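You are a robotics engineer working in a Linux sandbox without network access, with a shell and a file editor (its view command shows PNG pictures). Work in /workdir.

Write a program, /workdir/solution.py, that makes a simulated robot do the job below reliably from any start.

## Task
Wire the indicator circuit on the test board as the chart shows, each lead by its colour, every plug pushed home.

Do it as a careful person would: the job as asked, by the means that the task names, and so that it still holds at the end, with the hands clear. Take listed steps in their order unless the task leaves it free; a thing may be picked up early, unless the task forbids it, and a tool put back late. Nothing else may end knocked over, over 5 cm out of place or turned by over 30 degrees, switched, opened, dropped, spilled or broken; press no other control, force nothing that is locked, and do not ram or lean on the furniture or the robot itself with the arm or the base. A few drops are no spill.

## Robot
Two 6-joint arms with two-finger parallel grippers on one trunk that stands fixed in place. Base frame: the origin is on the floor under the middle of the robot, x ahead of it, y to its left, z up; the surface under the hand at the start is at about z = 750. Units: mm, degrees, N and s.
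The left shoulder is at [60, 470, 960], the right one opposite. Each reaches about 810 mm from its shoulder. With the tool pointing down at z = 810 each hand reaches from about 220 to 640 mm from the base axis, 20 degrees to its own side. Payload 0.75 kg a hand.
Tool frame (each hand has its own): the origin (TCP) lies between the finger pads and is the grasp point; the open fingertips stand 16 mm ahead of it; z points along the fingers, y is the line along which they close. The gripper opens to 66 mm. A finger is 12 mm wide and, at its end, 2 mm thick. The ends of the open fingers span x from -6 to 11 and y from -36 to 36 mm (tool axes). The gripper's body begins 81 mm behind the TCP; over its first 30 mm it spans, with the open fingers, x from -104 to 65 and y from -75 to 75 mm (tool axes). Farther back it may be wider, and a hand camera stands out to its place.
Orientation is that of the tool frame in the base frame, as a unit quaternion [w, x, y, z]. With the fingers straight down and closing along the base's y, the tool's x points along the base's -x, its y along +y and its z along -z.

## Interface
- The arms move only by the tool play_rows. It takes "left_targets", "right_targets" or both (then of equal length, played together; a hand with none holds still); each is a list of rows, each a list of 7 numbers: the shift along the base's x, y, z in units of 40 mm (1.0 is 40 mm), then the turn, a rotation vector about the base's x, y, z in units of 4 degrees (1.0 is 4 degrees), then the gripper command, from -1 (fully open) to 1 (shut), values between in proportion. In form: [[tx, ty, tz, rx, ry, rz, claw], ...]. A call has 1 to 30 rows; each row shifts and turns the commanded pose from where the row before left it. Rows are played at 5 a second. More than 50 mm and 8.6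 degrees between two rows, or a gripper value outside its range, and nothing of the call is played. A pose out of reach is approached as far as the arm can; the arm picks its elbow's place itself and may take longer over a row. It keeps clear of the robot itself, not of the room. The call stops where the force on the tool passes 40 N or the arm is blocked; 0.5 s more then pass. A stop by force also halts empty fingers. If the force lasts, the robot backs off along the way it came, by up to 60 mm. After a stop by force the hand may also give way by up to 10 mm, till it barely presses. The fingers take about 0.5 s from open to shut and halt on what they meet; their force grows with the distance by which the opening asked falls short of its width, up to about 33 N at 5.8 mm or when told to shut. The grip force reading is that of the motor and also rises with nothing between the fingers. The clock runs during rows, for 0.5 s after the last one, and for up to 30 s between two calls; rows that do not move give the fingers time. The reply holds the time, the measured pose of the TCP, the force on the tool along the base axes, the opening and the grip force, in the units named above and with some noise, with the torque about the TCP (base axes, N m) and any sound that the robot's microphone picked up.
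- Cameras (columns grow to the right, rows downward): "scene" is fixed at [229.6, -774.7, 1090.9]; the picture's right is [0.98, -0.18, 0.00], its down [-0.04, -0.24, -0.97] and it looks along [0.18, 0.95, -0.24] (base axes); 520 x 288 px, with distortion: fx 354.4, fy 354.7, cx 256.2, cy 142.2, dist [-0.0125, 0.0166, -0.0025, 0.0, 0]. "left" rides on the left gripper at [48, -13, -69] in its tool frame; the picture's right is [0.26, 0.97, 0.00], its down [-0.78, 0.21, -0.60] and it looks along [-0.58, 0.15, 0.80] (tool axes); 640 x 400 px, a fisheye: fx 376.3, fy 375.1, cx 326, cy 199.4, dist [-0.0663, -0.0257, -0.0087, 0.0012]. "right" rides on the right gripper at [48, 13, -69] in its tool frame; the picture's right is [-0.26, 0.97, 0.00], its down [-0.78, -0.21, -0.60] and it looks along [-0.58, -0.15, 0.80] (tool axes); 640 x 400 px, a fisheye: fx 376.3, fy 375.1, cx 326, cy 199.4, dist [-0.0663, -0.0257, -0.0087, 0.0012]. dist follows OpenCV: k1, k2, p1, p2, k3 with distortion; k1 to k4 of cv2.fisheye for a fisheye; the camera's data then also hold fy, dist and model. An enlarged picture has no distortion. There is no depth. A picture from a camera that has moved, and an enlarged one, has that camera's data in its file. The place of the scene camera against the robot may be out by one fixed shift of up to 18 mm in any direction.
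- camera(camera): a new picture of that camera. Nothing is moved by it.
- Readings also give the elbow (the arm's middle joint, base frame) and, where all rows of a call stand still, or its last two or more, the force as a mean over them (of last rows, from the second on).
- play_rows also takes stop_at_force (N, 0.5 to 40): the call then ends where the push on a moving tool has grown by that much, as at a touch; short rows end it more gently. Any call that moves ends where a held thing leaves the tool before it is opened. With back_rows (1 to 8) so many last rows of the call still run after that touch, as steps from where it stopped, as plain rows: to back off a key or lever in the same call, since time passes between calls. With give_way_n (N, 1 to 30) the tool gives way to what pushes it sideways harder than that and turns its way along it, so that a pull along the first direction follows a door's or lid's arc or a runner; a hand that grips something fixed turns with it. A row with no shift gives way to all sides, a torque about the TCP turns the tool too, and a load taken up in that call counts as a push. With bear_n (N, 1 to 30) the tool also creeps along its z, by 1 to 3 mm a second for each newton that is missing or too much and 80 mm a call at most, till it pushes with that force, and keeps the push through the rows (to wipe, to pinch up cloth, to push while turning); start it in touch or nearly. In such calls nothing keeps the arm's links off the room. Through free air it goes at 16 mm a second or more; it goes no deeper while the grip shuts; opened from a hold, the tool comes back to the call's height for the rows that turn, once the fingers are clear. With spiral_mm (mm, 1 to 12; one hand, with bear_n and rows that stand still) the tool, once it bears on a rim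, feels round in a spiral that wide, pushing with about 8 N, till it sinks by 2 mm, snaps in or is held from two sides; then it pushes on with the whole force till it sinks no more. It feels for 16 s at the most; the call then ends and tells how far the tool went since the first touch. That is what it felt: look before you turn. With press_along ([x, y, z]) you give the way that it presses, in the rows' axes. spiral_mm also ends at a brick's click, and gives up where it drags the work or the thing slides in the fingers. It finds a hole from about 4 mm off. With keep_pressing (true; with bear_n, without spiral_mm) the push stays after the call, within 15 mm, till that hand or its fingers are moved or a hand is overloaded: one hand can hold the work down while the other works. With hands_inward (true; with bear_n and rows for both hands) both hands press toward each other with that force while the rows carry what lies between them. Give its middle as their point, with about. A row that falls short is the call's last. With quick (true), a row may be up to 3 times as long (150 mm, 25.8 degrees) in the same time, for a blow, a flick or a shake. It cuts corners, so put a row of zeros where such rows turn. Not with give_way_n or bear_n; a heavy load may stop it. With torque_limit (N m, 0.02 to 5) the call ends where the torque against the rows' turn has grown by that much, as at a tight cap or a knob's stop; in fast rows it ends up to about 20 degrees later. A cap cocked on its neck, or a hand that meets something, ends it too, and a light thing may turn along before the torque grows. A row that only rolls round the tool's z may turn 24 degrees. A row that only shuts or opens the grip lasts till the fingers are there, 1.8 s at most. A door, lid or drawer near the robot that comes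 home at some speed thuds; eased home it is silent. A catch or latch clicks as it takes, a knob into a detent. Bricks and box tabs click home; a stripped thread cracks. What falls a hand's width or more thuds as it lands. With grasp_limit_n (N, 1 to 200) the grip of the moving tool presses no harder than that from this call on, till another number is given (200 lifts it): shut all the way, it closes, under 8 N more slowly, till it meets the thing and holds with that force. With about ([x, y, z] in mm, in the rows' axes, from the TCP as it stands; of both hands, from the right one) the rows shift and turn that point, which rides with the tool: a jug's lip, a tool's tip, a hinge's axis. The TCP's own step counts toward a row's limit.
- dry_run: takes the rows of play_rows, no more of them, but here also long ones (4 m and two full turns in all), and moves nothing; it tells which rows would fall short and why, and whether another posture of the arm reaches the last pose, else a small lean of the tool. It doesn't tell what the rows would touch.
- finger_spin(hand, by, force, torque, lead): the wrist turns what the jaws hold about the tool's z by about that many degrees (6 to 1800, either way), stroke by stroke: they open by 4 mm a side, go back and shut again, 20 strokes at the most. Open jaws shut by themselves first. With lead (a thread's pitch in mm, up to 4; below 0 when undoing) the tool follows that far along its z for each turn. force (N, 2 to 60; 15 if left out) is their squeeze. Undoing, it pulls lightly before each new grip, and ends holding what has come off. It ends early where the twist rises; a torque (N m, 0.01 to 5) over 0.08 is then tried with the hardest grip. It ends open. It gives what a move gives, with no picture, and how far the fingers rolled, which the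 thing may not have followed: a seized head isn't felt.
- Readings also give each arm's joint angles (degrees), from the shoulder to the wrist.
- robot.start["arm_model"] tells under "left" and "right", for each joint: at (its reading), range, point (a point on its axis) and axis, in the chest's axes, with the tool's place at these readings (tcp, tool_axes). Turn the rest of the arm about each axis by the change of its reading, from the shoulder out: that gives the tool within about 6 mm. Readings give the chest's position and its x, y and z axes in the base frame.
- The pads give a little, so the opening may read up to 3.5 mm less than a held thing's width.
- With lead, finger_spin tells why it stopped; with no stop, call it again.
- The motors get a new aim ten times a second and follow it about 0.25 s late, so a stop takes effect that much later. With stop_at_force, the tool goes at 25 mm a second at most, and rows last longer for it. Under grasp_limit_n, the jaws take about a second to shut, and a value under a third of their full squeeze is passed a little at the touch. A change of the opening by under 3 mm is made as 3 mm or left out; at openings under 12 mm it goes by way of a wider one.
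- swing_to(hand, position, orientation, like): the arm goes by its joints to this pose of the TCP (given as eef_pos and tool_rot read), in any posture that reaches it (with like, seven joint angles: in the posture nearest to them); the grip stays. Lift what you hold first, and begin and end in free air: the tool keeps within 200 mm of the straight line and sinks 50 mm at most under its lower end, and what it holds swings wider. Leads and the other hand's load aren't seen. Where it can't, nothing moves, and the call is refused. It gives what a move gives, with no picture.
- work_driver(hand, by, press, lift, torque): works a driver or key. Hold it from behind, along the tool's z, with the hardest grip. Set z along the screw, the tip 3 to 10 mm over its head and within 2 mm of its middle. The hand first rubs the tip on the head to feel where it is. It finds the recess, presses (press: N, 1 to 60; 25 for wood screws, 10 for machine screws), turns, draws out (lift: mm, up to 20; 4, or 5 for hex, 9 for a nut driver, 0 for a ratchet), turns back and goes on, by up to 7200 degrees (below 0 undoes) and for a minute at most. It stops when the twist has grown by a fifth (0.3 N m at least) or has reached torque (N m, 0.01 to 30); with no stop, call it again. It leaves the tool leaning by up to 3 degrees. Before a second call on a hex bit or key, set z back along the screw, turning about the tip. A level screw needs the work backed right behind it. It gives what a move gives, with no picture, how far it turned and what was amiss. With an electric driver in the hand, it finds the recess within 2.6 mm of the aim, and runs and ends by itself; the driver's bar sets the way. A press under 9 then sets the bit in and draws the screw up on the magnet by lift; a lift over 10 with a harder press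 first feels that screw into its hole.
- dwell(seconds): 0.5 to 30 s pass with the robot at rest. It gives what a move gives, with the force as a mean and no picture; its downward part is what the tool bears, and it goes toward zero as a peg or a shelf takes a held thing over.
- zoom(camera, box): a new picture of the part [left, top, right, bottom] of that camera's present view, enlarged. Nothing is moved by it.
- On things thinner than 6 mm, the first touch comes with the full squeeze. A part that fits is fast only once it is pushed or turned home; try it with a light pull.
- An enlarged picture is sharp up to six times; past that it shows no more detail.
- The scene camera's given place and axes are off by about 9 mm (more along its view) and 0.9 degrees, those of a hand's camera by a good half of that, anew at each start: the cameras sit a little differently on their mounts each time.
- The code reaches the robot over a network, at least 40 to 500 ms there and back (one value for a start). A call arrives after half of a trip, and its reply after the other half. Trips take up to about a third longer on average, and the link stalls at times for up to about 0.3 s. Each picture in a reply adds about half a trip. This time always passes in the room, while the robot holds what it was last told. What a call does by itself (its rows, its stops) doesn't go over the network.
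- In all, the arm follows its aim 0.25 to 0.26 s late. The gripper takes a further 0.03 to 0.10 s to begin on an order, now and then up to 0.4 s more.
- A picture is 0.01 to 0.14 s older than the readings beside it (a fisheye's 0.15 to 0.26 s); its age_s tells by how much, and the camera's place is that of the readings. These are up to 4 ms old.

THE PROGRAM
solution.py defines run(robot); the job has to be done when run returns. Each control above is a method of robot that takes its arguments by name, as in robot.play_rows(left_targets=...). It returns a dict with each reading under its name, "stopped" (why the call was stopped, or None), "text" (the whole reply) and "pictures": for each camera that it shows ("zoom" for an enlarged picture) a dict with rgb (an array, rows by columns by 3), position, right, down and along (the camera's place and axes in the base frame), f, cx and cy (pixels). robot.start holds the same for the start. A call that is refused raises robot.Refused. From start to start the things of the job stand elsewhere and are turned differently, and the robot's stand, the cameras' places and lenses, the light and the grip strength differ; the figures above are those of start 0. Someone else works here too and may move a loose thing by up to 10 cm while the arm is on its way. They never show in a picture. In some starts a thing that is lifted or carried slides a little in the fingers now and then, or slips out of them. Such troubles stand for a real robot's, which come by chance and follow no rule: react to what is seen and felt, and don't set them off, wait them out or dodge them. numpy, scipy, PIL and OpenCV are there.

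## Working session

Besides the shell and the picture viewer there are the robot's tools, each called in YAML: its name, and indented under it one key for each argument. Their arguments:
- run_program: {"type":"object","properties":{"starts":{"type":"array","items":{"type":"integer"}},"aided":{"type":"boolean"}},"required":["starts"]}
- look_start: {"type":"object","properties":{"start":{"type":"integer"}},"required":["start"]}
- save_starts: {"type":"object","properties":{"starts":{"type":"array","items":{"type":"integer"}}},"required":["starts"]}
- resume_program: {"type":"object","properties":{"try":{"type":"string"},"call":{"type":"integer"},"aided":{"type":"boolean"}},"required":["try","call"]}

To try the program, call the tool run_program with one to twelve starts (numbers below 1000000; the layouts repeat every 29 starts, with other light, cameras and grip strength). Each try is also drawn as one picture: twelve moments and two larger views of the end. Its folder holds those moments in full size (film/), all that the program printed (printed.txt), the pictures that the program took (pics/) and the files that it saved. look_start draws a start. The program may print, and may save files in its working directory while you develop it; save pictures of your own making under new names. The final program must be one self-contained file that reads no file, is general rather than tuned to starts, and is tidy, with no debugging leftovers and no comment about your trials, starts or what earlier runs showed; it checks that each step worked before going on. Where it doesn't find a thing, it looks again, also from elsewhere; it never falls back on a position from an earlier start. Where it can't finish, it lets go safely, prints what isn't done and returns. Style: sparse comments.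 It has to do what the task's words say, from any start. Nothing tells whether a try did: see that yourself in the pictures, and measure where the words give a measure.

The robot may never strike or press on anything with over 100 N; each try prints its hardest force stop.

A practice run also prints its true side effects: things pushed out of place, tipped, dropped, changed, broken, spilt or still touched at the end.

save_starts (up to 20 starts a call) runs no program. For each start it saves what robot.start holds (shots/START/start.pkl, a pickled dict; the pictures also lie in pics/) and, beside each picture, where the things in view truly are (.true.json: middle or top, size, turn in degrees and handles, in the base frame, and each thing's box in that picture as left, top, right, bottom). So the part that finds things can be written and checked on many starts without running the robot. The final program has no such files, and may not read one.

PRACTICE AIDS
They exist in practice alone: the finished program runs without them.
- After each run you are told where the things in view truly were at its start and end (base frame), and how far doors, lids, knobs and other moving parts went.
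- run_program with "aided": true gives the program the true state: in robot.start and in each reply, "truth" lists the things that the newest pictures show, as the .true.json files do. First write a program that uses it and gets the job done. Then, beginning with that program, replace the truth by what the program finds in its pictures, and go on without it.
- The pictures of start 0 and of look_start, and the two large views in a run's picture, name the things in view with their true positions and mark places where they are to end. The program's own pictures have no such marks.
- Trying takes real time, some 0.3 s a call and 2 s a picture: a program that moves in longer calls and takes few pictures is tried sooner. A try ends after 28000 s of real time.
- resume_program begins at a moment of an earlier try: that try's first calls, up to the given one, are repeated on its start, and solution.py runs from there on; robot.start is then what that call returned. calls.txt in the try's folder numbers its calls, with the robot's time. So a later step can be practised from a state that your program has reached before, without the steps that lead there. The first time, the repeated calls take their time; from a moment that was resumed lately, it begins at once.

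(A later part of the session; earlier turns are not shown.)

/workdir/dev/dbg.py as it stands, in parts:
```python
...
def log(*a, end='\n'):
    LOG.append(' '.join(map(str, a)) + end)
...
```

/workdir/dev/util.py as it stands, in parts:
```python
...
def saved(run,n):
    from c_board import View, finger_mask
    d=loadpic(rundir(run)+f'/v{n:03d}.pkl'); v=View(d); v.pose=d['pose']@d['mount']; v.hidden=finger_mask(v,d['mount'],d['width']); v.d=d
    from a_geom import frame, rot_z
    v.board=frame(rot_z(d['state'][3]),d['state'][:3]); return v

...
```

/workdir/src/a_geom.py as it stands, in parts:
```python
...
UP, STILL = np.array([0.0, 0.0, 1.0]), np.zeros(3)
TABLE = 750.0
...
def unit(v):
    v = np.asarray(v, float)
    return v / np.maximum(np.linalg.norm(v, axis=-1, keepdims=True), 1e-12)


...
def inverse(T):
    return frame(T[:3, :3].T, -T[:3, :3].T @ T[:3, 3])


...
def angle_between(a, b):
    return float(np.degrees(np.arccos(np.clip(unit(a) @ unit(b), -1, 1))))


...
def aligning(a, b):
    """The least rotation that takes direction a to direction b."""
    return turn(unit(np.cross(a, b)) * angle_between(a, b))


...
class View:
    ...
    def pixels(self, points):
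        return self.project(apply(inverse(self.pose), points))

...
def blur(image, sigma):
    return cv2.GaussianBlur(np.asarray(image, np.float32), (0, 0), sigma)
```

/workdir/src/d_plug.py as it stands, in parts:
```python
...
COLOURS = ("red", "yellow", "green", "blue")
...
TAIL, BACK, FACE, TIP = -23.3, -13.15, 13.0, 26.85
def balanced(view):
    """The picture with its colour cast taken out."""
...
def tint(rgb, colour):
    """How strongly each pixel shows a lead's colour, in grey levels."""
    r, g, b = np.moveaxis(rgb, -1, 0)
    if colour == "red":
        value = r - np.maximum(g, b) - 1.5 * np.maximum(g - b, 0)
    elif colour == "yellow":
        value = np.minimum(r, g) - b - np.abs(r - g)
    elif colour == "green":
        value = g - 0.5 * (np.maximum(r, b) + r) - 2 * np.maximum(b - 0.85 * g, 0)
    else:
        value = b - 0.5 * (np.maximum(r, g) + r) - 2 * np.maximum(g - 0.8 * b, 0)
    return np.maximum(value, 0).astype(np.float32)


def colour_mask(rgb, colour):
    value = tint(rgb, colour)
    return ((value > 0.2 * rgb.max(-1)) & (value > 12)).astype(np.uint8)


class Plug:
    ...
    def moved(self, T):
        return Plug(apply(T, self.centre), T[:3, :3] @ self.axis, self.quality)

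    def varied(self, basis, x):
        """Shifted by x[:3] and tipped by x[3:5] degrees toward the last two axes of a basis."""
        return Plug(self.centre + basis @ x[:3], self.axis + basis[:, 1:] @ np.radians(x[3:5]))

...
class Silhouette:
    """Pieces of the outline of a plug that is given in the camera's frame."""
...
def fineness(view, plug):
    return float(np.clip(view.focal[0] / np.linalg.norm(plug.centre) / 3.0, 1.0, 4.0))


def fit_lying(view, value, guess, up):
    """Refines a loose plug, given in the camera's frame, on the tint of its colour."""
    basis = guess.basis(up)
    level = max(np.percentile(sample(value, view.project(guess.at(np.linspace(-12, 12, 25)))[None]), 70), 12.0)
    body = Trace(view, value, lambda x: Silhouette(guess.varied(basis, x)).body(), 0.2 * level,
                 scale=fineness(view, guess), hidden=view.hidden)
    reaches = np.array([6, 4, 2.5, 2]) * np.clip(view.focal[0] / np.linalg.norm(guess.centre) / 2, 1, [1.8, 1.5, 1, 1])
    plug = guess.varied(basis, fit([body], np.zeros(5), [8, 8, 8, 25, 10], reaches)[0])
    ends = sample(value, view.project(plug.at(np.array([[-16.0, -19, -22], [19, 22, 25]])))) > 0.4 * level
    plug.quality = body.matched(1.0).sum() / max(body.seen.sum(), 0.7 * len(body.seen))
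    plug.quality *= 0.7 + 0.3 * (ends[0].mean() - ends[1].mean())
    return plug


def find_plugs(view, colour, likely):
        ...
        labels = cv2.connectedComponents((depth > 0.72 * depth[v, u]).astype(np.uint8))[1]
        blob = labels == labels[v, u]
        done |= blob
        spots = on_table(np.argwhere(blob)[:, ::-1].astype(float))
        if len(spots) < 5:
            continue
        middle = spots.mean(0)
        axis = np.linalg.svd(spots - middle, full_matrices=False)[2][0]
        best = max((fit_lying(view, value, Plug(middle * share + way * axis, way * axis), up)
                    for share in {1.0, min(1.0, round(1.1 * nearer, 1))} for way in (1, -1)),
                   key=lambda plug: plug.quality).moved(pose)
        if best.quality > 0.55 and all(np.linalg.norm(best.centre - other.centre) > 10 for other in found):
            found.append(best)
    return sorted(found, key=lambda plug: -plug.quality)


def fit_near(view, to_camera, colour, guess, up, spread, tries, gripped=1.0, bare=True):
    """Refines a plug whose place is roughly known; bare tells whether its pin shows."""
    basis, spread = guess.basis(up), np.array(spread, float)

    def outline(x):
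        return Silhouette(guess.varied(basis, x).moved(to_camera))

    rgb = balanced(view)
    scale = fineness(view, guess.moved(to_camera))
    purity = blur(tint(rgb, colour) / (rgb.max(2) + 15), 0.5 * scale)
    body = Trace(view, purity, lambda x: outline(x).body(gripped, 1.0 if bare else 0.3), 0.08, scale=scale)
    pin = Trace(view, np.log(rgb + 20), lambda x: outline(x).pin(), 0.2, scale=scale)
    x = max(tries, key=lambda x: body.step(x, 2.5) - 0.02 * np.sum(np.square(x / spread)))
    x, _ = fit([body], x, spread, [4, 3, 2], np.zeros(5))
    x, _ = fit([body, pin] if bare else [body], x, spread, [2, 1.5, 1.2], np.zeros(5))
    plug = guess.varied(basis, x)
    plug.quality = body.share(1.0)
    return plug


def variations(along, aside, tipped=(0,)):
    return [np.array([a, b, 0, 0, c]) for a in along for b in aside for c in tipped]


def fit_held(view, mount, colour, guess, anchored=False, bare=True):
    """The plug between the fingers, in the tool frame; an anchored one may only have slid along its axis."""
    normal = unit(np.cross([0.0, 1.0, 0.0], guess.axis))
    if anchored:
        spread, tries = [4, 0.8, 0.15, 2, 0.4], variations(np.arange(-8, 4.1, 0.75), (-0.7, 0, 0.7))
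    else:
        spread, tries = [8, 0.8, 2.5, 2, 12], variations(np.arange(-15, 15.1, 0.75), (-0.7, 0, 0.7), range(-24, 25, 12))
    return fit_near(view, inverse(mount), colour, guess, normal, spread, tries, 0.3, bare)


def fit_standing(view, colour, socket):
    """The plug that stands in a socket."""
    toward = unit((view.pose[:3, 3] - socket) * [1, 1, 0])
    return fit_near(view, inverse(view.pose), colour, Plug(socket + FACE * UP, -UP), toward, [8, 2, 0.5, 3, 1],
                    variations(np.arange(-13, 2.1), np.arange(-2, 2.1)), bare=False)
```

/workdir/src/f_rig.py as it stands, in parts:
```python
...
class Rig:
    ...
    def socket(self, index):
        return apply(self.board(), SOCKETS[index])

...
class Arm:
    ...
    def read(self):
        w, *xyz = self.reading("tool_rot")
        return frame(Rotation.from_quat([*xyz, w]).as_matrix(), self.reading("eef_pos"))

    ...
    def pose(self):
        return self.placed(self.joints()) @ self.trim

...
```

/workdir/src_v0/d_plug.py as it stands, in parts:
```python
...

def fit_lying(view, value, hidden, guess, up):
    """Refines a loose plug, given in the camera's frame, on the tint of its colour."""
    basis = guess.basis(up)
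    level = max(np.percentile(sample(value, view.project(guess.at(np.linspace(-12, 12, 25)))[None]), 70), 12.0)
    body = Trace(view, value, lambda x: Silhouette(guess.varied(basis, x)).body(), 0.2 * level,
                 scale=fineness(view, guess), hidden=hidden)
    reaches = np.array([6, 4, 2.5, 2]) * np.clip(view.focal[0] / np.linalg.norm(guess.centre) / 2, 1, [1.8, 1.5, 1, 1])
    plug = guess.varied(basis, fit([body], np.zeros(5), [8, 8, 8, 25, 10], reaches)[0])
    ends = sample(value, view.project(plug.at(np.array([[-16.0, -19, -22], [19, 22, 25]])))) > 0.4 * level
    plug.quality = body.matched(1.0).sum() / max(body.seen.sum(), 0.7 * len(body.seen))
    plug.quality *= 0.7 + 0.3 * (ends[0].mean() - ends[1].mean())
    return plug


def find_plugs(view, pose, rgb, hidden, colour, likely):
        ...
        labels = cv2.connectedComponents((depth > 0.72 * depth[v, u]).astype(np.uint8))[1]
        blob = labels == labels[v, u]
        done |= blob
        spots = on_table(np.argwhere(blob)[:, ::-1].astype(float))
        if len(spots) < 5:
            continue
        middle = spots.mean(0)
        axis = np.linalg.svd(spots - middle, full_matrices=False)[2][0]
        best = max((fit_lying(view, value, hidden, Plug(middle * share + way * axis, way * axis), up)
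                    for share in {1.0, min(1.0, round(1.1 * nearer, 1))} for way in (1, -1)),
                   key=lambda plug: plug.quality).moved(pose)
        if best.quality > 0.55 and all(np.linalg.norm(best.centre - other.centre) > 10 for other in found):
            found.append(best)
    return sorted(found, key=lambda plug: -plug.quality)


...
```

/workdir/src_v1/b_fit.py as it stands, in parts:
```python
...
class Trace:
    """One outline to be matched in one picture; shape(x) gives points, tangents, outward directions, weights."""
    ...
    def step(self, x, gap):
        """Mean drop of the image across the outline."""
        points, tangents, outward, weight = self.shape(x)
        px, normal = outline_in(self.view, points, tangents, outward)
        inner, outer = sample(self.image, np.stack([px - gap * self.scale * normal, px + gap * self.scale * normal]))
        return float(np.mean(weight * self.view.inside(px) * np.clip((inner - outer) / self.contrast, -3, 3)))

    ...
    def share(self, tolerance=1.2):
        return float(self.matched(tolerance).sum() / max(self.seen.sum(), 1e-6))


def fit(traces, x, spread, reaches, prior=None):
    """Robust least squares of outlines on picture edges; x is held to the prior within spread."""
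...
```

View /workdir/view/a.png

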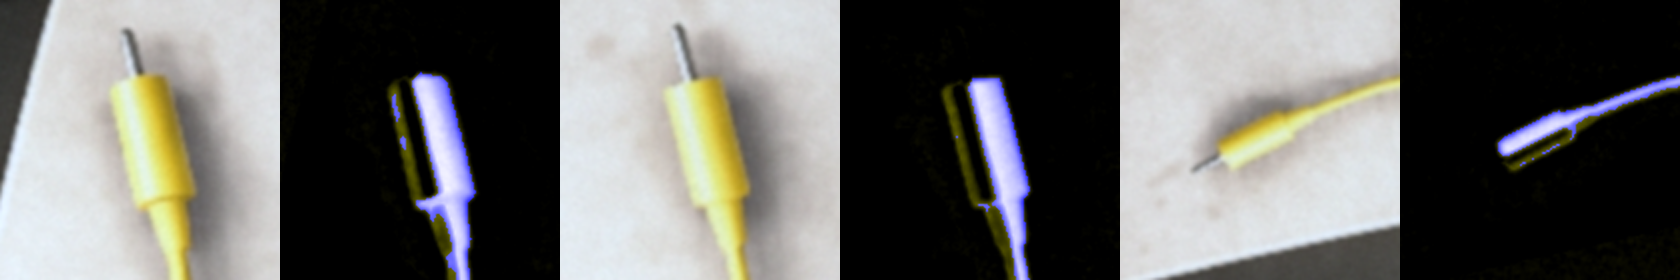

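```bash
cd /workdir && cp -r src src_v2 && python3 - <<'EOF'
p='src/d_plug.py'; s=open(p).read()
s=s.replace("value = np.minimum(r, g) - b - np.abs(r - g)","value = np.minimum(r, g) - b - np.maximum(np.maximum(r - g, 0.9 * g - r), 0)")
s=s.replace('''def colour_mask(rgb, colour):
    value = tint(rgb, colour)
    return ((value > 0.2 * rgb.max(-1)) & (value > 12)).astype(np.uint8)
''','''def colour_mask(rgb, colour, share=0.2):
    value = tint(rgb, colour)
    return ((value > share * rgb.max(-1)) & (value > 12)).astype(np.uint8)


def disc(size):
    return cv2.getStructuringElement(cv2.MORPH_ELLIPSE, (int(size) | 1, int(size) | 1))


def other_leads(rgb, colour, margin):
    """Where leads of the other colours show."""
    others = np.max([colour_mask(rgb, other, 0.3) for other in COLOURS if other != colour], 0)
    return cv2.dilate(cv2.morphologyEx(others, cv2.MORPH_OPEN, disc(2)), disc(2 * margin))


def whole_mask(rgb, colour, crossing, mm):
    """What has a colour, with highlights and crossing leads bridged; mm is a millimetre in pixels."""
    mask = colour_mask(rgb, colour)
    mask |= colour_mask(rgb, colour, 0.1) & cv2.dilate(mask, disc(12 * mm)) & (rgb.max(-1) > 190)
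    bridged = cv2.morphologyEx(mask, cv2.MORPH_CLOSE, disc(11 * mm)) & crossing
    return cv2.morphologyEx(mask | bridged, cv2.MORPH_CLOSE, disc(max(3 * mm, 3)))
''')
s=s.replace("def fit_lying(view, value, guess, up):","def fit_lying(view, value, hidden, guess, up):")
s=s.replace("scale=fineness(view, guess), hidden=view.hidden)","scale=fineness(view, guess), hidden=hidden)")
s=s.replace("max(body.seen.sum(), 0.7 * len(body.seen))","max(body.seen.sum(), 0.65 * len(body.seen))")
s=s.replace('''    value = tint(rgb, colour)
    mask = cv2.morphologyEx(colour_mask(rgb, colour) * (view.hidden < 0.5), cv2.MORPH_CLOSE, np.ones((3, 3), np.uint8))
    depth = cv2.distanceTransform(mask, cv2.DIST_L2, 5)
''','''    mm = view.focal[0] / max(pose[2, 3] - TABLE, 90)
    value, crossing = tint(rgb, colour), other_leads(rgb, colour, 1 + 0.4 * mm)
    mask = whole_mask(rgb, colour, crossing, mm) * (view.hidden < 0.5)
    depth, hidden = cv2.distanceTransform(mask, cv2.DIST_L2, 5), np.maximum(view.hidden, crossing)
''')
s=s.replace("fit_lying(view, value, Plug(middle","fit_lying(view, value, hidden, Plug(middle")
s=s.replace('''    body = Trace(view, purity, lambda x: outline(x).body(gripped, 1.0 if bare else 0.3), 0.08, scale=scale)
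''','''    body = Trace(view, purity, lambda x: outline(x).body(gripped, 1.0 if bare else 0.3), 0.08, scale=scale, hidden=hidden)
''')
a=s.index("def fit_near("); b=s.index("def variations(")
s=s[:a]+'''class CloseUp:
    """A near view in which to refine a plug of one colour; to_camera is from the frame the plug is given in."""

    def __init__(self, view, to_camera, colour, guess, gripped=1.0, bare=True):
        self.view, self.to_camera, self.gripped, self.bare = view, to_camera, gripped, bare
        rgb = balanced(view)
        self.scale = fineness(view, guess.moved(to_camera))
        self.purity = blur(tint(rgb, colour) / (rgb.max(2) + 15), 0.5 * self.scale)
        self.shade = np.log(rgb + 20)
        self.hidden = (other_leads(rgb, colour, 1.5 * self.scale) * (gripped == 1)).astype(np.float32)

    def refine(self, guess, up, spread, tries):
        basis, spread = guess.basis(up), np.array(spread, float)

        def outline(x):
            return Silhouette(guess.varied(basis, x).moved(self.to_camera))

        body = Trace(self.view, self.purity, lambda x: outline(x).body(self.gripped, 1.0 if self.bare else 0.3), 0.08,
                     scale=self.scale, hidden=self.hidden)
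        pin = Trace(self.view, self.shade, lambda x: outline(x).pin(), 0.2, scale=self.scale, hidden=self.hidden)
        x = max(tries, key=lambda x: body.step(x, 2.5) - 0.02 * np.sum(np.square(x / spread)))
        x, _ = fit([body], x, spread, [4, 3, 2], np.zeros(5))
        x, _ = fit([body, pin] if self.bare else [body], x, spread, [2, 1.5, 1.2], np.zeros(5))
        plug = guess.varied(basis, x)
        plug.quality, plug.merit = body.share(1.0), np.mean([body.share(limit) for limit in (0.25, 0.4, 0.6, 1.0)])
        return plug

    def deepen(self, plug, up, spread):
        """The best of the fits that start nearer and farther along the line of sight, which one view tells worst."""
        sight = unit(plug.centre - inverse(self.to_camera)[:3, 3])
        tries = variations((-0.75, 0, 0.75), (-0.4, 0, 0.4))
        fits = [self.refine(Plug(plug.centre + by * sight, plug.axis), up, spread, tries) for by in (-3, 0, 3, 6)]
        return self.refine(max(fits, key=lambda fitted: fitted.merit), up, spread, [np.zeros(5)])


'''+s[b:]
a=s.index("def fit_held(")
s=s[:a]+'''def fit_held(view, mount, colour, guess, anchored=False, bare=True):
    """The plug between the fingers, in the tool frame; an anchored one may only have slid along its axis."""
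    normal = unit(np.cross([0.0, 1.0, 0.0], guess.axis))
    near = CloseUp(view, inverse(mount), colour, guess, 0.3, bare)
    if anchored:
        return near.refine(guess, normal, [4, 0.8, 0.15, 2, 0.4], variations(np.arange(-8, 4.1, 0.75), (-0.7, 0, 0.7)))
    spread = [8, 0.8, 2.5, 2, 12]
    tries = variations(np.arange(-15, 15.1, 0.75), (-0.7, 0, 0.7), range(-24, 25, 12))
    return near.deepen(near.refine(guess, normal, spread, tries), normal, spread)


def fit_loose(view, colour, guess):
    """The plug that lies near a guess."""
    near = CloseUp(view, inverse(view.pose), colour, guess)
    return near.refine(guess, UP, [8, 8, 4, 12, 8], variations(np.arange(-7, 7.1), np.arange(-6, 6.1)))


def fit_standing(view, colour, socket):
    """The plug that stands in a socket."""
    guess, toward = Plug(socket + FACE * UP, -UP), unit((view.pose[:3, 3] - socket) * [1, 1, 0])
    near = CloseUp(view, inverse(view.pose), colour, guess, bare=False)
    return near.refine(guess, toward, [8, 2, 0.5, 3, 1], variations(np.arange(-13, 2.1), np.arange(-2, 2.1)))
'''
open(p,'w').write(s)
EOF
grep -n "def share" -A3 src/b_fit.py
cd dev && cat > evh.py <<'EOF'
# evh.py RUN.. : held-plug fit against truth on the looks before a plug goes in
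from util import *
from d_plug import *
from multiprocessing import Pool
def one(job):
    run,(col,arm,i,n,off,axis,tc,tt,lc,la,_),sock=job
    v=saved(run,n); m=v.d['mount']; R=v.d['pose'][:3,:3]
    g=Plug([2.3,0,10.9],[.788,0,.616]); p=fit_held(v,m,col,g)
    # truth relative to the socket, the truth's centre being 2 mm toward the pin
    t=tc-sock+2*UP
    tilt=angle_between(aligning(R@la,axis)@R@p.axis,-UP)
    return run,n,col,off-t,off+R@(p.centre-lc)-t,p.quality,p.merit,angle_between(axis,-UP),tilt,tt,p.centre,angle_between(p.axis,UP)
if __name__=='__main__':
    jobs=[]
    for r in sys.argv[1:]:
        for d in sorted(glob.glob(f'/workdir/runs/{int(r):03d}_start*')):
            run=f'{r}/{d.split("start")[1]}'; C=pickle.load(open(d+'/cal.pkl','rb'))
            y0=[c[6][1]-[192,144,80,32,-32,-80,-144,-192][c[2]] for c in C if c[6][2]<805.5 and c[7]<4]; y0=np.median(y0)
            jobs+=[(run,c,np.array([523,y0+[192,144,80,32,-32,-80,-144,-192][c[2]],793.])) for c in C if c[4][2]>31 and c[7]<12]
    R=Pool().map(one,jobs,4); pickle.dump(R,open('evh.pkl','wb'))
    for k,name in ((3,'logged'),(4,'new')):
        E=np.array([r[k] for r in R]); print(name,len(E),'mean',E.mean(0),'std',E.std(0),'|x|>2.5:',(abs(E[:,0])>2.5).sum())
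    q=np.array([r[5] for r in R]); print('quality',np.percentile(q,[0,5,25,50]))
    for r in sorted(R,key=lambda r:-abs(r[4][0]))[:10]: print(r[:3],r[3].round(1),r[4].round(1),round(r[5],2),round(r[8],1),r[9],r[10].round(1),round(r[11]))
EOF
time python3 evh.py 30
```

```text
67:    def share(self, tolerance=1.2):
68-        return float(self.matched(tolerance).sum() / max(self.seen.sum(), 1e-6))
69-
70-
logged 152 mean [-0.28  0.18  0.33] std [1.62 0.78 0.59] |x|>2.5: 14
new 152 mean [-0.14  0.17  0.26] std [1.32 0.69 0.47] |x|>2.5: 12
quality [0.41 0.58 0.72 0.79]
('30/0', 58, 'red') [-4.5 -0.4  0.4] [-4.5 -0.4  0.4] 0.76 0.6 5 [ 1.3  0.4 10.9] 65
('30/2', 93, 'yellow') [-3.3  1.6  0.9] [-4.3  1.7 -0.1] 0.59 5.7 6 [ 1.   0.  13.5] 54
('30/0', 56, 'red') [-3.9 -0.6  0.4] [-3.8 -0.6  0.4] 0.76 8.9 4 [ 1.4  0.3 11. ] 64
('30/0', 50, 'red') [-6.1 -0.5  2.6] [-3.5 -0.3  1.5] 0.75 7.3 2 [ 1.2  0.3 11.7] 58
('30/1', 59, 'red') [-2.4  0.6  0.4] [-3.2  0.6  0.4] 0.64 4.4 1 [ 0.2 -0.  12. ] 56
('30/4', 214, 'yellow') [ 0.9 -0.1 -0.3] [-3.2 -0.3  1. ] 0.63 8.3 3 [5.3 0.3 7.8] 60
('30/0', 62, 'red') [-4.1 -0.2 -0. ] [-2.9 -0.2  0.4] 0.78 7.9 7 [ 0.3  0.1 12.4] 58
('30/2', 301, 'red') [0.2 0.9 0.5] [ 2.9  0.4 -0.7] 0.63 3.4 2 [ 1.5  0.3 15.5] 58
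('30/4', 23, 'blue') [-0.1 -0.1  0.1] [-2.7 -0.1  0.8] 0.72 1.5 2 [2.4 0.1 9.9] 58
('30/2', 462, 'yellow') [-1.7  1.2  0.1] [-2.7  1.2  0.2] 0.66 5.5 2 [ 0.8  0.1 11.5] 63
real	1m0.418s
user	1m51.274s
sys	0m1.452s
```

```bash
cd /workdir && ls && wc -l src/* dev/*.py
```

```text
dev
pics
runs
shots
solution.py
src
src_v0
src_v1
src_v2
start0
view
   140 src/a_geom.py
    99 src/b_fit.py
   153 src/c_board.py
   234 src/d_plug.py
    45 src/e_kin.py
   286 src/f_rig.py
   221 src/g_sight.py
   301 src/h_hand.py
   253 src/i_job.py
     9 dev/an7.py
    12 dev/build.py
    16 dev/cal1.py
    24 dev/cal2.py
    14 dev/cal3.py
    14 dev/cal4.py
    35 dev/cal5.py
    17 dev/cal6.py
    14 dev/cal7.py
    15 dev/cal8.py
    30 dev/cal9.py
    38 dev/calib_board.py
    23 dev/calib_finger.py
    34 dev/calib_finger2.py
    11 dev/calx.py
     6 dev/ctx.py
     1 dev/ctx_.py
    60 dev/dbg.py
    17 dev/e1.py
     8 dev/e10.py
     8 dev/e11.py
    13 dev/e2.py
    14 dev/e3.py
    14 dev/e4.py
    14 dev/e5.py
    15 dev/e6.py
    29 dev/e7.py
    20 dev/e7lib.py
    13 dev/e8.py
    10 dev/e9.py
    31 dev/env.py
    32 dev/evf.py
    24 dev/evh.py
     8 dev/hyst.py
    21 dev/layouts.py
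    11 dev/m.py
    19 dev/mont.py
     9 dev/plot.py
    41 dev/quad.py
    19 dev/reach.py
    14 dev/sil.py
    11 dev/stiff.py
     9 dev/stiff2.py
    18 dev/t1.py
    10 dev/t2.py
    25 dev/t_board0.py
    13 dev/t_held0.py
    14 dev/t_held1.py
    25 dev/t_plug0.py
    13 dev/t_sight.py
    30 dev/util.py
    10 dev/v.py
     7 dev/x1.py
    28 dev/x2.py
    28 dev/x3.py
     8 dev/x4.py
    12 dev/x5.py
     9 dev/x6.py
    29 dev/x7.py
    18 dev/x8.py
    39 dev/xarm.py
    57 dev/xlib.py
  2922 total
```

```bash
cd /workdir && cat src/a_geom.py src/b_fit.py src/c_board.py
```

```text
import numpy as np
import cv2
from scipy.spatial.transform import Rotation

UP, STILL = np.array([0.0, 0.0, 1.0]), np.zeros(3)
TABLE = 750.0


# ---------------------------------------------------------------- geometry

def unit(v):
    v = np.asarray(v, float)
    return v / np.maximum(np.linalg.norm(v, axis=-1, keepdims=True), 1e-12)


def turn(vector):
    return Rotation.from_rotvec(vector, degrees=True).as_matrix()


def turn_of(R):
    return Rotation.from_matrix(R).as_rotvec(degrees=True)


def rot_z(angle):
    c, s = np.cos(np.radians(angle)), np.sin(np.radians(angle))
    return np.array([[c, -s, 0], [s, c, 0], [0, 0, 1.0]])


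def rot_y(angle):
    c, s = np.cos(np.radians(angle)), np.sin(np.radians(angle))
    return np.array([[c, 0, s], [0, 1.0, 0], [-s, 0, c]])


def frame(R=None, p=None):
    T = np.eye(4)
    if R is not None:
        T[:3, :3] = R
    if p is not None:
        T[:3, 3] = p
    return T


def inverse(T):
    return frame(T[:3, :3].T, -T[:3, :3].T @ T[:3, 3])


def apply(T, points):
    return np.asarray(points, float) @ T[:3, :3].T + T[:3, 3]


def shifted(T, by):
    return frame(T[:3, :3], T[:3, 3] + by)


def heading(v):
    return float(np.degrees(np.arctan2(v[1], v[0])))


def angle_between(a, b):
    return float(np.degrees(np.arccos(np.clip(unit(a) @ unit(b), -1, 1))))


def wrap(angle):
    return (angle + 180.0) % 360.0 - 180.0


def aligning(a, b):
    """The least rotation that takes direction a to direction b."""
    return turn(unit(np.cross(a, b)) * angle_between(a, b))


def attitude(azimuth, lean, roll=0.0):
    """Tool orientation leaning from straight down toward an azimuth; roll 0 has the camera underneath."""
    return rot_z(azimuth) @ rot_y(180.0 - lean) @ rot_z(roll)


# ---------------------------------------------------------------- pictures

class View:
    """A picture with its lens, the camera's frame and a mask of what the fingers hide."""

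    def __init__(self, picture):
        self.rgb = np.asarray(picture["rgb"])
        u, _, vt = np.linalg.svd(np.array([picture["right"], picture["down"], picture["along"]], float).T)
        self.pose = frame(u @ vt, picture["position"])
        self.focal = np.array([picture["f"], picture.get("fy", picture["f"])], float)
        self.centre = np.array([picture["cx"], picture["cy"]], float)
        self.model = picture.get("model")
        self.dist = np.array(picture.get("dist", np.zeros(5)), float)
        self.size = np.array(self.rgb.shape[1::-1])
        self.scale = self.focal[0] / 376
        self.hidden = np.zeros(self.rgb.shape[:2], np.float32)

    def project(self, points):
        x, y, z = np.moveaxis(np.asarray(points, float), -1, 0)
        k = self.dist
        if self.model == "fisheye":
            r = np.maximum(np.hypot(x, y), 1e-9)
            t = np.arctan2(r, z)
            s = np.minimum(t, 1.15) ** 2
            gain = t * (1 + s * (k[0] + s * (k[1] + s * (k[2] + s * k[3])))) / r
            u, v = x * gain, y * gain
        else:
            u, v = x / np.maximum(z, 1e-3), y / np.maximum(z, 1e-3)
            if self.model is not None:
                s = np.minimum(u * u + v * v, 2.0)
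                gain = 1 + s * (k[0] + s * (k[1] + s * k[4]))
                u, v = (u * gain + 2 * k[2] * u * v + k[3] * (s + 2 * u * u),
                        v * gain + k[2] * (s + 2 * v * v) + 2 * k[3] * u * v)
        return np.stack([u, v], -1) * self.focal + self.centre

    def rays(self, pixels):
        d = (np.asarray(pixels, float) - self.centre) / self.focal
        if self.model != "fisheye":
            return unit(np.concatenate([d, np.ones_like(d[..., :1])], -1))
        bent = np.maximum(np.linalg.norm(d, axis=-1, keepdims=True), 1e-9)
        t, k = bent, self.dist
        for _ in range(12):
            s = np.minimum(t, 1.15) ** 2
            t = bent / (1 + s * (k[0] + s * (k[1] + s * (k[2] + s * k[3]))))
        return np.concatenate([d / bent * np.sin(t), np.cos(t)], -1)

    def inside(self, pixels, margin=2.0):
        return np.all((pixels >= margin) & (pixels <= self.size - 1 - margin), -1)

    def pixels(self, points):
        return self.project(apply(inverse(self.pose), points))

    def shows(self, pixels, margin=2.0):
        return self.inside(pixels, margin) & (sample(self.hidden, pixels) < 0.5)


def sample(image, pixels):
    grid = np.ascontiguousarray(pixels, np.float32).reshape(-1, pixels.shape[-2], 2)
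    values = cv2.remap(image, grid, None, cv2.INTER_LINEAR, borderMode=cv2.BORDER_REPLICATE)
    return values.reshape(pixels.shape[:-1] + image.shape[2:])


def blur(image, sigma):
    return cv2.GaussianBlur(np.asarray(image, np.float32), (0, 0), sigma)
from a_geom import *


# ---------------------------------------------------------------- outline fitting

def outline_in(view, points, tangents, outward):
    """Pixels and outward picture normals of an outline given in the camera's frame."""
    px, ahead, out = view.project(np.stack([points, points + 0.05 * tangents, points + 0.05 * outward]))
    normal = unit((ahead - px)[:, ::-1] * [1, -1])
    normal *= np.where(np.sum(normal * (out - px), 1) < 0, -1.0, 1.0)[:, None]
    return px, normal


def find_edges(image, px, normal, reach, signed):
    """Offset along each normal of the likeliest edge (brighter inside where signed), and its strength."""
    step = 0.5 if reach < 10 else 1.0
    span = 2 if reach < 20 else 3
    count = int(np.ceil(reach / step)) + 1
    s = np.arange(-count - span, count + span + 1) * step
    grid = px[:, None] + s[None, :, None] * normal[:, None]
    side = normal[:, None, ::-1] * [1, -1]
    profile = (sample(image, grid - side) + sample(image, grid) + sample(image, grid + side)) / 3
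    drop = profile[:, :-2 * span] - profile[:, 2 * span:]
    if drop.ndim == 3:
        drop = np.linalg.norm(drop, axis=2)
    elif not signed:
        drop = np.abs(drop)
    s = s[span:-span]
    left, mid, right = drop[:, :-2], drop[:, 1:-1], drop[:, 2:]
    merit = np.where((mid >= left) & (mid > right), mid * np.exp(-0.7 * (s[1:-1] / reach) ** 2), 0.0)
    best = merit.argmax(1)
    rows = np.arange(len(px))
    a, b, c = left[rows, best], mid[rows, best], right[rows, best]
    offset = s[1:-1][best] + step * np.clip(0.5 * (a - c) / np.minimum(a - 2 * b + c, -1e-6), -0.5, 0.5)
    return offset, np.where(merit[rows, best] > 0, b, 0.0)


class Trace:
    """One outline to be matched in one picture; shape(x) gives points, tangents, outward directions, weights."""

    def __init__(self, view, image, shape, contrast, signed=True, scale=1.0, hidden=None):
        self.view, self.image, self.shape = view, image, shape
        self.contrast, self.signed, self.scale, self.hidden = contrast, signed, scale, hidden

    def measure(self, x, reach):
        points, tangents, outward, weight = self.shape(x)
        self.px, self.normal = outline_in(self.view, points, tangents, outward)
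        self.seen = weight * (self.view.inside(self.px, 3) & (points[:, 2] > 5))
        if self.hidden is not None:
            self.seen = self.seen * (sample(self.hidden, self.px[None])[0] < 0.5)
        self.offset, strength = find_edges(self.image, self.px, self.normal, max(reach * self.scale, 1.5), self.signed)
        self.weight = self.seen * np.clip(1.5 * strength / self.contrast - 0.5, 0, 1)

    def moved(self, x):
        return np.sum((self.view.project(self.shape(x)[0]) - self.px) * self.normal, 1)

    def step(self, x, gap):
        """Mean drop of the image across the outline."""
        points, tangents, outward, weight = self.shape(x)
        px, normal = outline_in(self.view, points, tangents, outward)
        inner, outer = sample(self.image, np.stack([px - gap * self.scale * normal, px + gap * self.scale * normal]))
        return float(np.mean(weight * self.view.inside(px) * np.clip((inner - outer) / self.contrast, -3, 3)))

    def matched(self, tolerance=1.2):
        return self.weight * (np.abs(self.offset) < tolerance * max(self.scale, 1.0))

    def share(self, tolerance=1.2):
        return float(self.matched(tolerance).sum() / max(self.seen.sum(), 1e-6))


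def fit(traces, x, spread, reaches, prior=None):
    """Robust least squares of outlines on picture edges; x is held to the prior within spread."""
    x = np.array(x, float)
    prior = x.copy() if prior is None else np.asarray(prior, float)
    stiffness = np.diag(1.0 / np.square(spread))
    information = stiffness
    for reach in reaches:
        for trace in traces:
            trace.measure(x, reach)
        J = np.concatenate([np.stack([t.moved(x + 0.02 * e) for e in np.eye(len(x))], 1) / (0.02 * t.scale)
                            for t in traces])
        offset = np.concatenate([t.offset / t.scale for t in traces])
        weight = np.concatenate([t.weight for t in traces])
        change = np.zeros(len(x))
        for tolerance in np.maximum(reach * np.array([0.6, 0.4, 0.25, 0.18, 0.18]), 0.3):
            w = weight / (1 + ((offset - J @ change) / tolerance) ** 2) ** 2 / (1.5 * tolerance) ** 2
            information = J.T @ (J * w[:, None]) + stiffness
            change = np.linalg.solve(information, J.T @ (w * offset) + stiffness @ (prior - x))
        x += change
    for trace in traces:
        trace.measure(x, 2.0)
    return x, information


def nudged(T, x, about=(0.0, 0.0, 0.0)):
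    """Frame T shifted by x[:3] and turned by x[3:6] about one of its own points."""
    pivot = apply(T, about)
    R = turn(x[3:6])
    return frame(R @ T[:3, :3], R @ (T[:3, 3] - pivot) + pivot + x[:3])
from b_fit import *

# ---------------------------------------------------------------- the fingers in the hand camera

# Outline of the +y finger near its end in the tool frame, y counted from its pad.
FINGER_EDGE = np.array([[14.4, 15.9, -14], [8.6, 1.8, 16], [8.6, -0.2, 16], [-1.4, -0.2, 16], [-12.1, 3.0, -14]])
FINGER_ROOT = np.array([[26, 1, -37], [24, 22, -38], [25, 1, -56], [22, 27, -56], [-24, 6, -44], [-24, 25, -50]])


def finger_outline(width):
    points, tangents, outward = [], [], []
    for side in (1, -1):
        corners = (FINGER_EDGE + [0, width / 2, 0]) * [1, side, 1]
        for i, count, out in ((0, 16, (1, side, 0)), (2, 6, (0, -side, 0)), (3, 16, (0, -side, 0))):
            edge = corners[i + 1] - corners[i]
            points.append(corners[i] + (np.arange(count)[:, None] + 0.5) / count * edge)
            tangents.append(np.tile(unit(edge), (count, 1)))
            outward.append(np.tile(out, (count, 1)))
    return [np.concatenate(part).astype(float) for part in (points, tangents, outward)]


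def finger_mask(view, mount, width, margin=4):
    """Where the fingers hide the scene; mount is the camera's frame in the tool frame."""
    mask = np.zeros(view.rgb.shape[:2], np.uint8)
    corners = np.concatenate([FINGER_EDGE, FINGER_ROOT]) + [0, width / 2, 0]
    share = np.linspace(0, 1, 5)[:, None, None, None]
    body = (share * corners[:, None] + (1 - share) * corners[None]).reshape(-1, 3)
    for side in (1, -1):
        px = view.project(apply(inverse(mount), body * [1, side, 1]))
        cv2.fillConvexPoly(mask, cv2.convexHull(np.clip(px, -8000, 8000).astype(np.int32)), 1)
    size = 2 * int(margin * view.scale) + 1
    return cv2.dilate(mask, np.ones((size, size), np.uint8)).astype(np.float32)


def fit_mount(views, mount):
    """The camera's true frame in the tool frame, from the fingers' outlines in (view, opening) pairs."""
    traces = []
    for view, width in views:
        points, tangents, outward = finger_outline(width)

        def shape(x, points=points, tangents=tangents, outward=outward):
            T = inverse(shifted(mount, mount[:3, :3] @ x))
            return apply(T, points), tangents @ T[:3, :3].T, outward @ T[:3, :3].T, np.ones(len(points))

        dark = -np.log(blur(view.rgb.max(2), 0.8) + 25)
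        traces.append(Trace(view, dark, shape, 0.25, scale=view.scale))
    grid = np.stack(np.meshgrid(np.arange(-11, 11.1), np.arange(-11, 11.1), np.arange(-18, 18.1, 2)), -1).reshape(-1, 3)
    merit = np.zeros(len(grid))
    for trace in traces:
        points, tangents, outward, _ = (part[::2] for part in trace.shape(np.zeros(3)))
        normal = outline_in(trace.view, points, tangents, outward)[1] * 4 * trace.scale
        px = trace.view.project(points - grid[:, None])
        merit += np.clip(sample(trace.image, px - normal) - sample(trace.image, px + normal), -0.5, 0.5).mean(1)
    x, _ = fit(traces, grid[merit.argmax()], [8, 8, 12], [5, 3, 2, 1.5])
    return shifted(mount, mount[:3, :3] @ x), min(trace.share() for trace in traces)


# ---------------------------------------------------------------- the test board

# Board frame: origin amid the row of sockets on the white tops, x toward the chart, y to the left.
TOP_WIDTH, TOP_DEPTH, TOP_PLATE, PITCH, PAIR, RING = 94.6, 56.6, 1.2, 112.0, 48.0, 6.6
SOCKET_HEIGHT = 793.0
MODULES = np.array([1.5, 0.5, -0.5, -1.5]) * PITCH
SOCKETS = np.array([[0.0, y + side * PAIR / 2, 0.0] for y in MODULES for side in (1, -1)])


def board_outline():
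    points, outward, ring = [], [], []
    for y in MODULES:
        for normal, half, other, count in (((1, 0, 0), TOP_DEPTH, TOP_WIDTH, 22), ((0, 1, 0), TOP_WIDTH, TOP_DEPTH, 14)):
            for n in (np.array(normal, float), -np.array(normal, float)):
                along = np.linspace(-1, 1, count)[:, None] * (other / 2 - 3) * np.cross(UP, n)
                points.append([0, y, 0] + n * half / 2 + along)
                outward.append(np.tile(n, (count, 1)))
                ring += [-1] * count
    angles = np.linspace(0, 2 * np.pi, 24, endpoint=False)
    radial = np.stack([np.cos(angles), np.sin(angles), 0 * angles], 1)
    for index, socket in enumerate(SOCKETS):
        points.append(socket + RING * radial + 0.25 * UP)
        outward.append(-radial)
        ring += [index] * len(angles)
    return np.concatenate(points), np.concatenate(outward), np.array(ring)


BOARD_POINTS, BOARD_OUTWARD, BOARD_RING = board_outline()


def board_shape(T, taken=()):
    """The white tops' rims and the free sockets' rings, for the board at T in the camera's frame."""
    facing = np.sum((inverse(T)[:3, 3] - BOARD_POINTS) * BOARD_OUTWARD, 1) > 0
    points = BOARD_POINTS - np.outer(facing & (BOARD_RING < 0), TOP_PLATE * UP)
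    R = T[:3, :3]
    return apply(T, points), np.cross(UP, BOARD_OUTWARD) @ R.T, BOARD_OUTWARD @ R.T, 1.0 - np.isin(BOARD_RING, taken)


def board_pattern(yaw, cell):
    x, y = np.meshgrid(np.arange(-110, 110.1, cell), np.arange(-230, 230.1, cell), indexing="ij")
    u, v = (np.stack([x, y, 0 * x], -1) @ rot_z(yaw))[..., :2].transpose(2, 0, 1)
    v = np.abs(v[..., None] - MODULES).min(-1)
    depth = np.minimum(TOP_DEPTH / 2 - np.abs(u), TOP_WIDTH / 2 - v)
    ring = np.hypot(u, v - PAIR / 2)
    lettered = ((u < -10) & (v < 25) & (depth > 2)) | ((u > 10) & (np.abs(v - PAIR / 2) < 11))
    white = (depth > 0) & ~lettered & (ring > RING)
    dark = ((depth < 0) & (depth > -9)) * 1.0 + (ring < RING) * 3.0
    return (white / white.sum() - dark / dark.sum()).astype(np.float32)


def board_candidates(view, guess, reach, yaws, heights, count):
    """Coarse matches of the board's pattern round a guess of its frame, best first."""
    cell = 2.0
    x, y = np.meshgrid(np.arange(-110 - reach[0], 110.1 + reach[0], cell),
                       np.arange(-230 - reach[1], 230.1 + reach[1], cell), indexing="ij")
    white = blur(view.rgb.min(2), 1.2 * view.scale)
    patterns = [board_pattern(yaw, cell) for yaw in yaws]
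    found = []
    for z in heights:
        px = view.pixels(apply(guess, np.stack([x, y, z + 0 * x], -1)))
        seen = view.shows(px)
        if seen.sum() < 200:
            continue
        plan = sample(white, px)
        level = np.percentile(plan[seen], 90)
        plan = (np.clip((plan / (level + 1) - 0.6) / 0.25, -1, 1) * seen).astype(np.float32)
        for yaw, pattern in zip(yaws, patterns):
            merit = cv2.matchTemplate(plan, pattern, cv2.TM_CCORR)
            for i, j in np.argwhere(merit == cv2.dilate(merit, np.ones((15, 15)))):
                found.append((merit[i, j], i * cell - reach[0], j * cell - reach[1], z, yaw))
    chosen = []
    for _, *place, yaw in sorted(found, reverse=True):
        if all(np.hypot(place[0] - other[0], place[1] - other[1]) > 12 for other, _ in chosen):
            chosen.append((place, yaw))
        if len(chosen) == count:
            break
    return [guess @ frame(rot_z(yaw), place) for place, yaw in chosen]


class Sighting:
    """The board's frame in the camera's, fitted to views from one place; taken sockets show no ring."""

    def __init__(self, views, guess, spread, reaches, taken=()):
        T = inverse(views[0].pose) @ guess
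        self.pivot = SOCKETS[unit(apply(T, SOCKETS))[:, 2].argmax()]
        self.traces = []
        for view in views:
            white = blur(view.rgb.min(2), 0.7)
            self.traces.append(Trace(view, white, lambda x: board_shape(nudged(T, x, self.pivot), taken),
                                     0.15 * np.percentile(white, 95), scale=view.scale, hidden=view.hidden))
        x, self.information = fit(self.traces, np.zeros(6), np.repeat(spread, 3), reaches)
        self.frame = nudged(T, x, self.pivot)
        self.matched = sum(trace.matched().sum() for trace in self.traces)
        self.expected = sum(trace.seen.sum() for trace in self.traces)
        self.merit = self.matched - 0.45 * self.expected
        self.sound = self.matched > 45 and self.merit > 0
```

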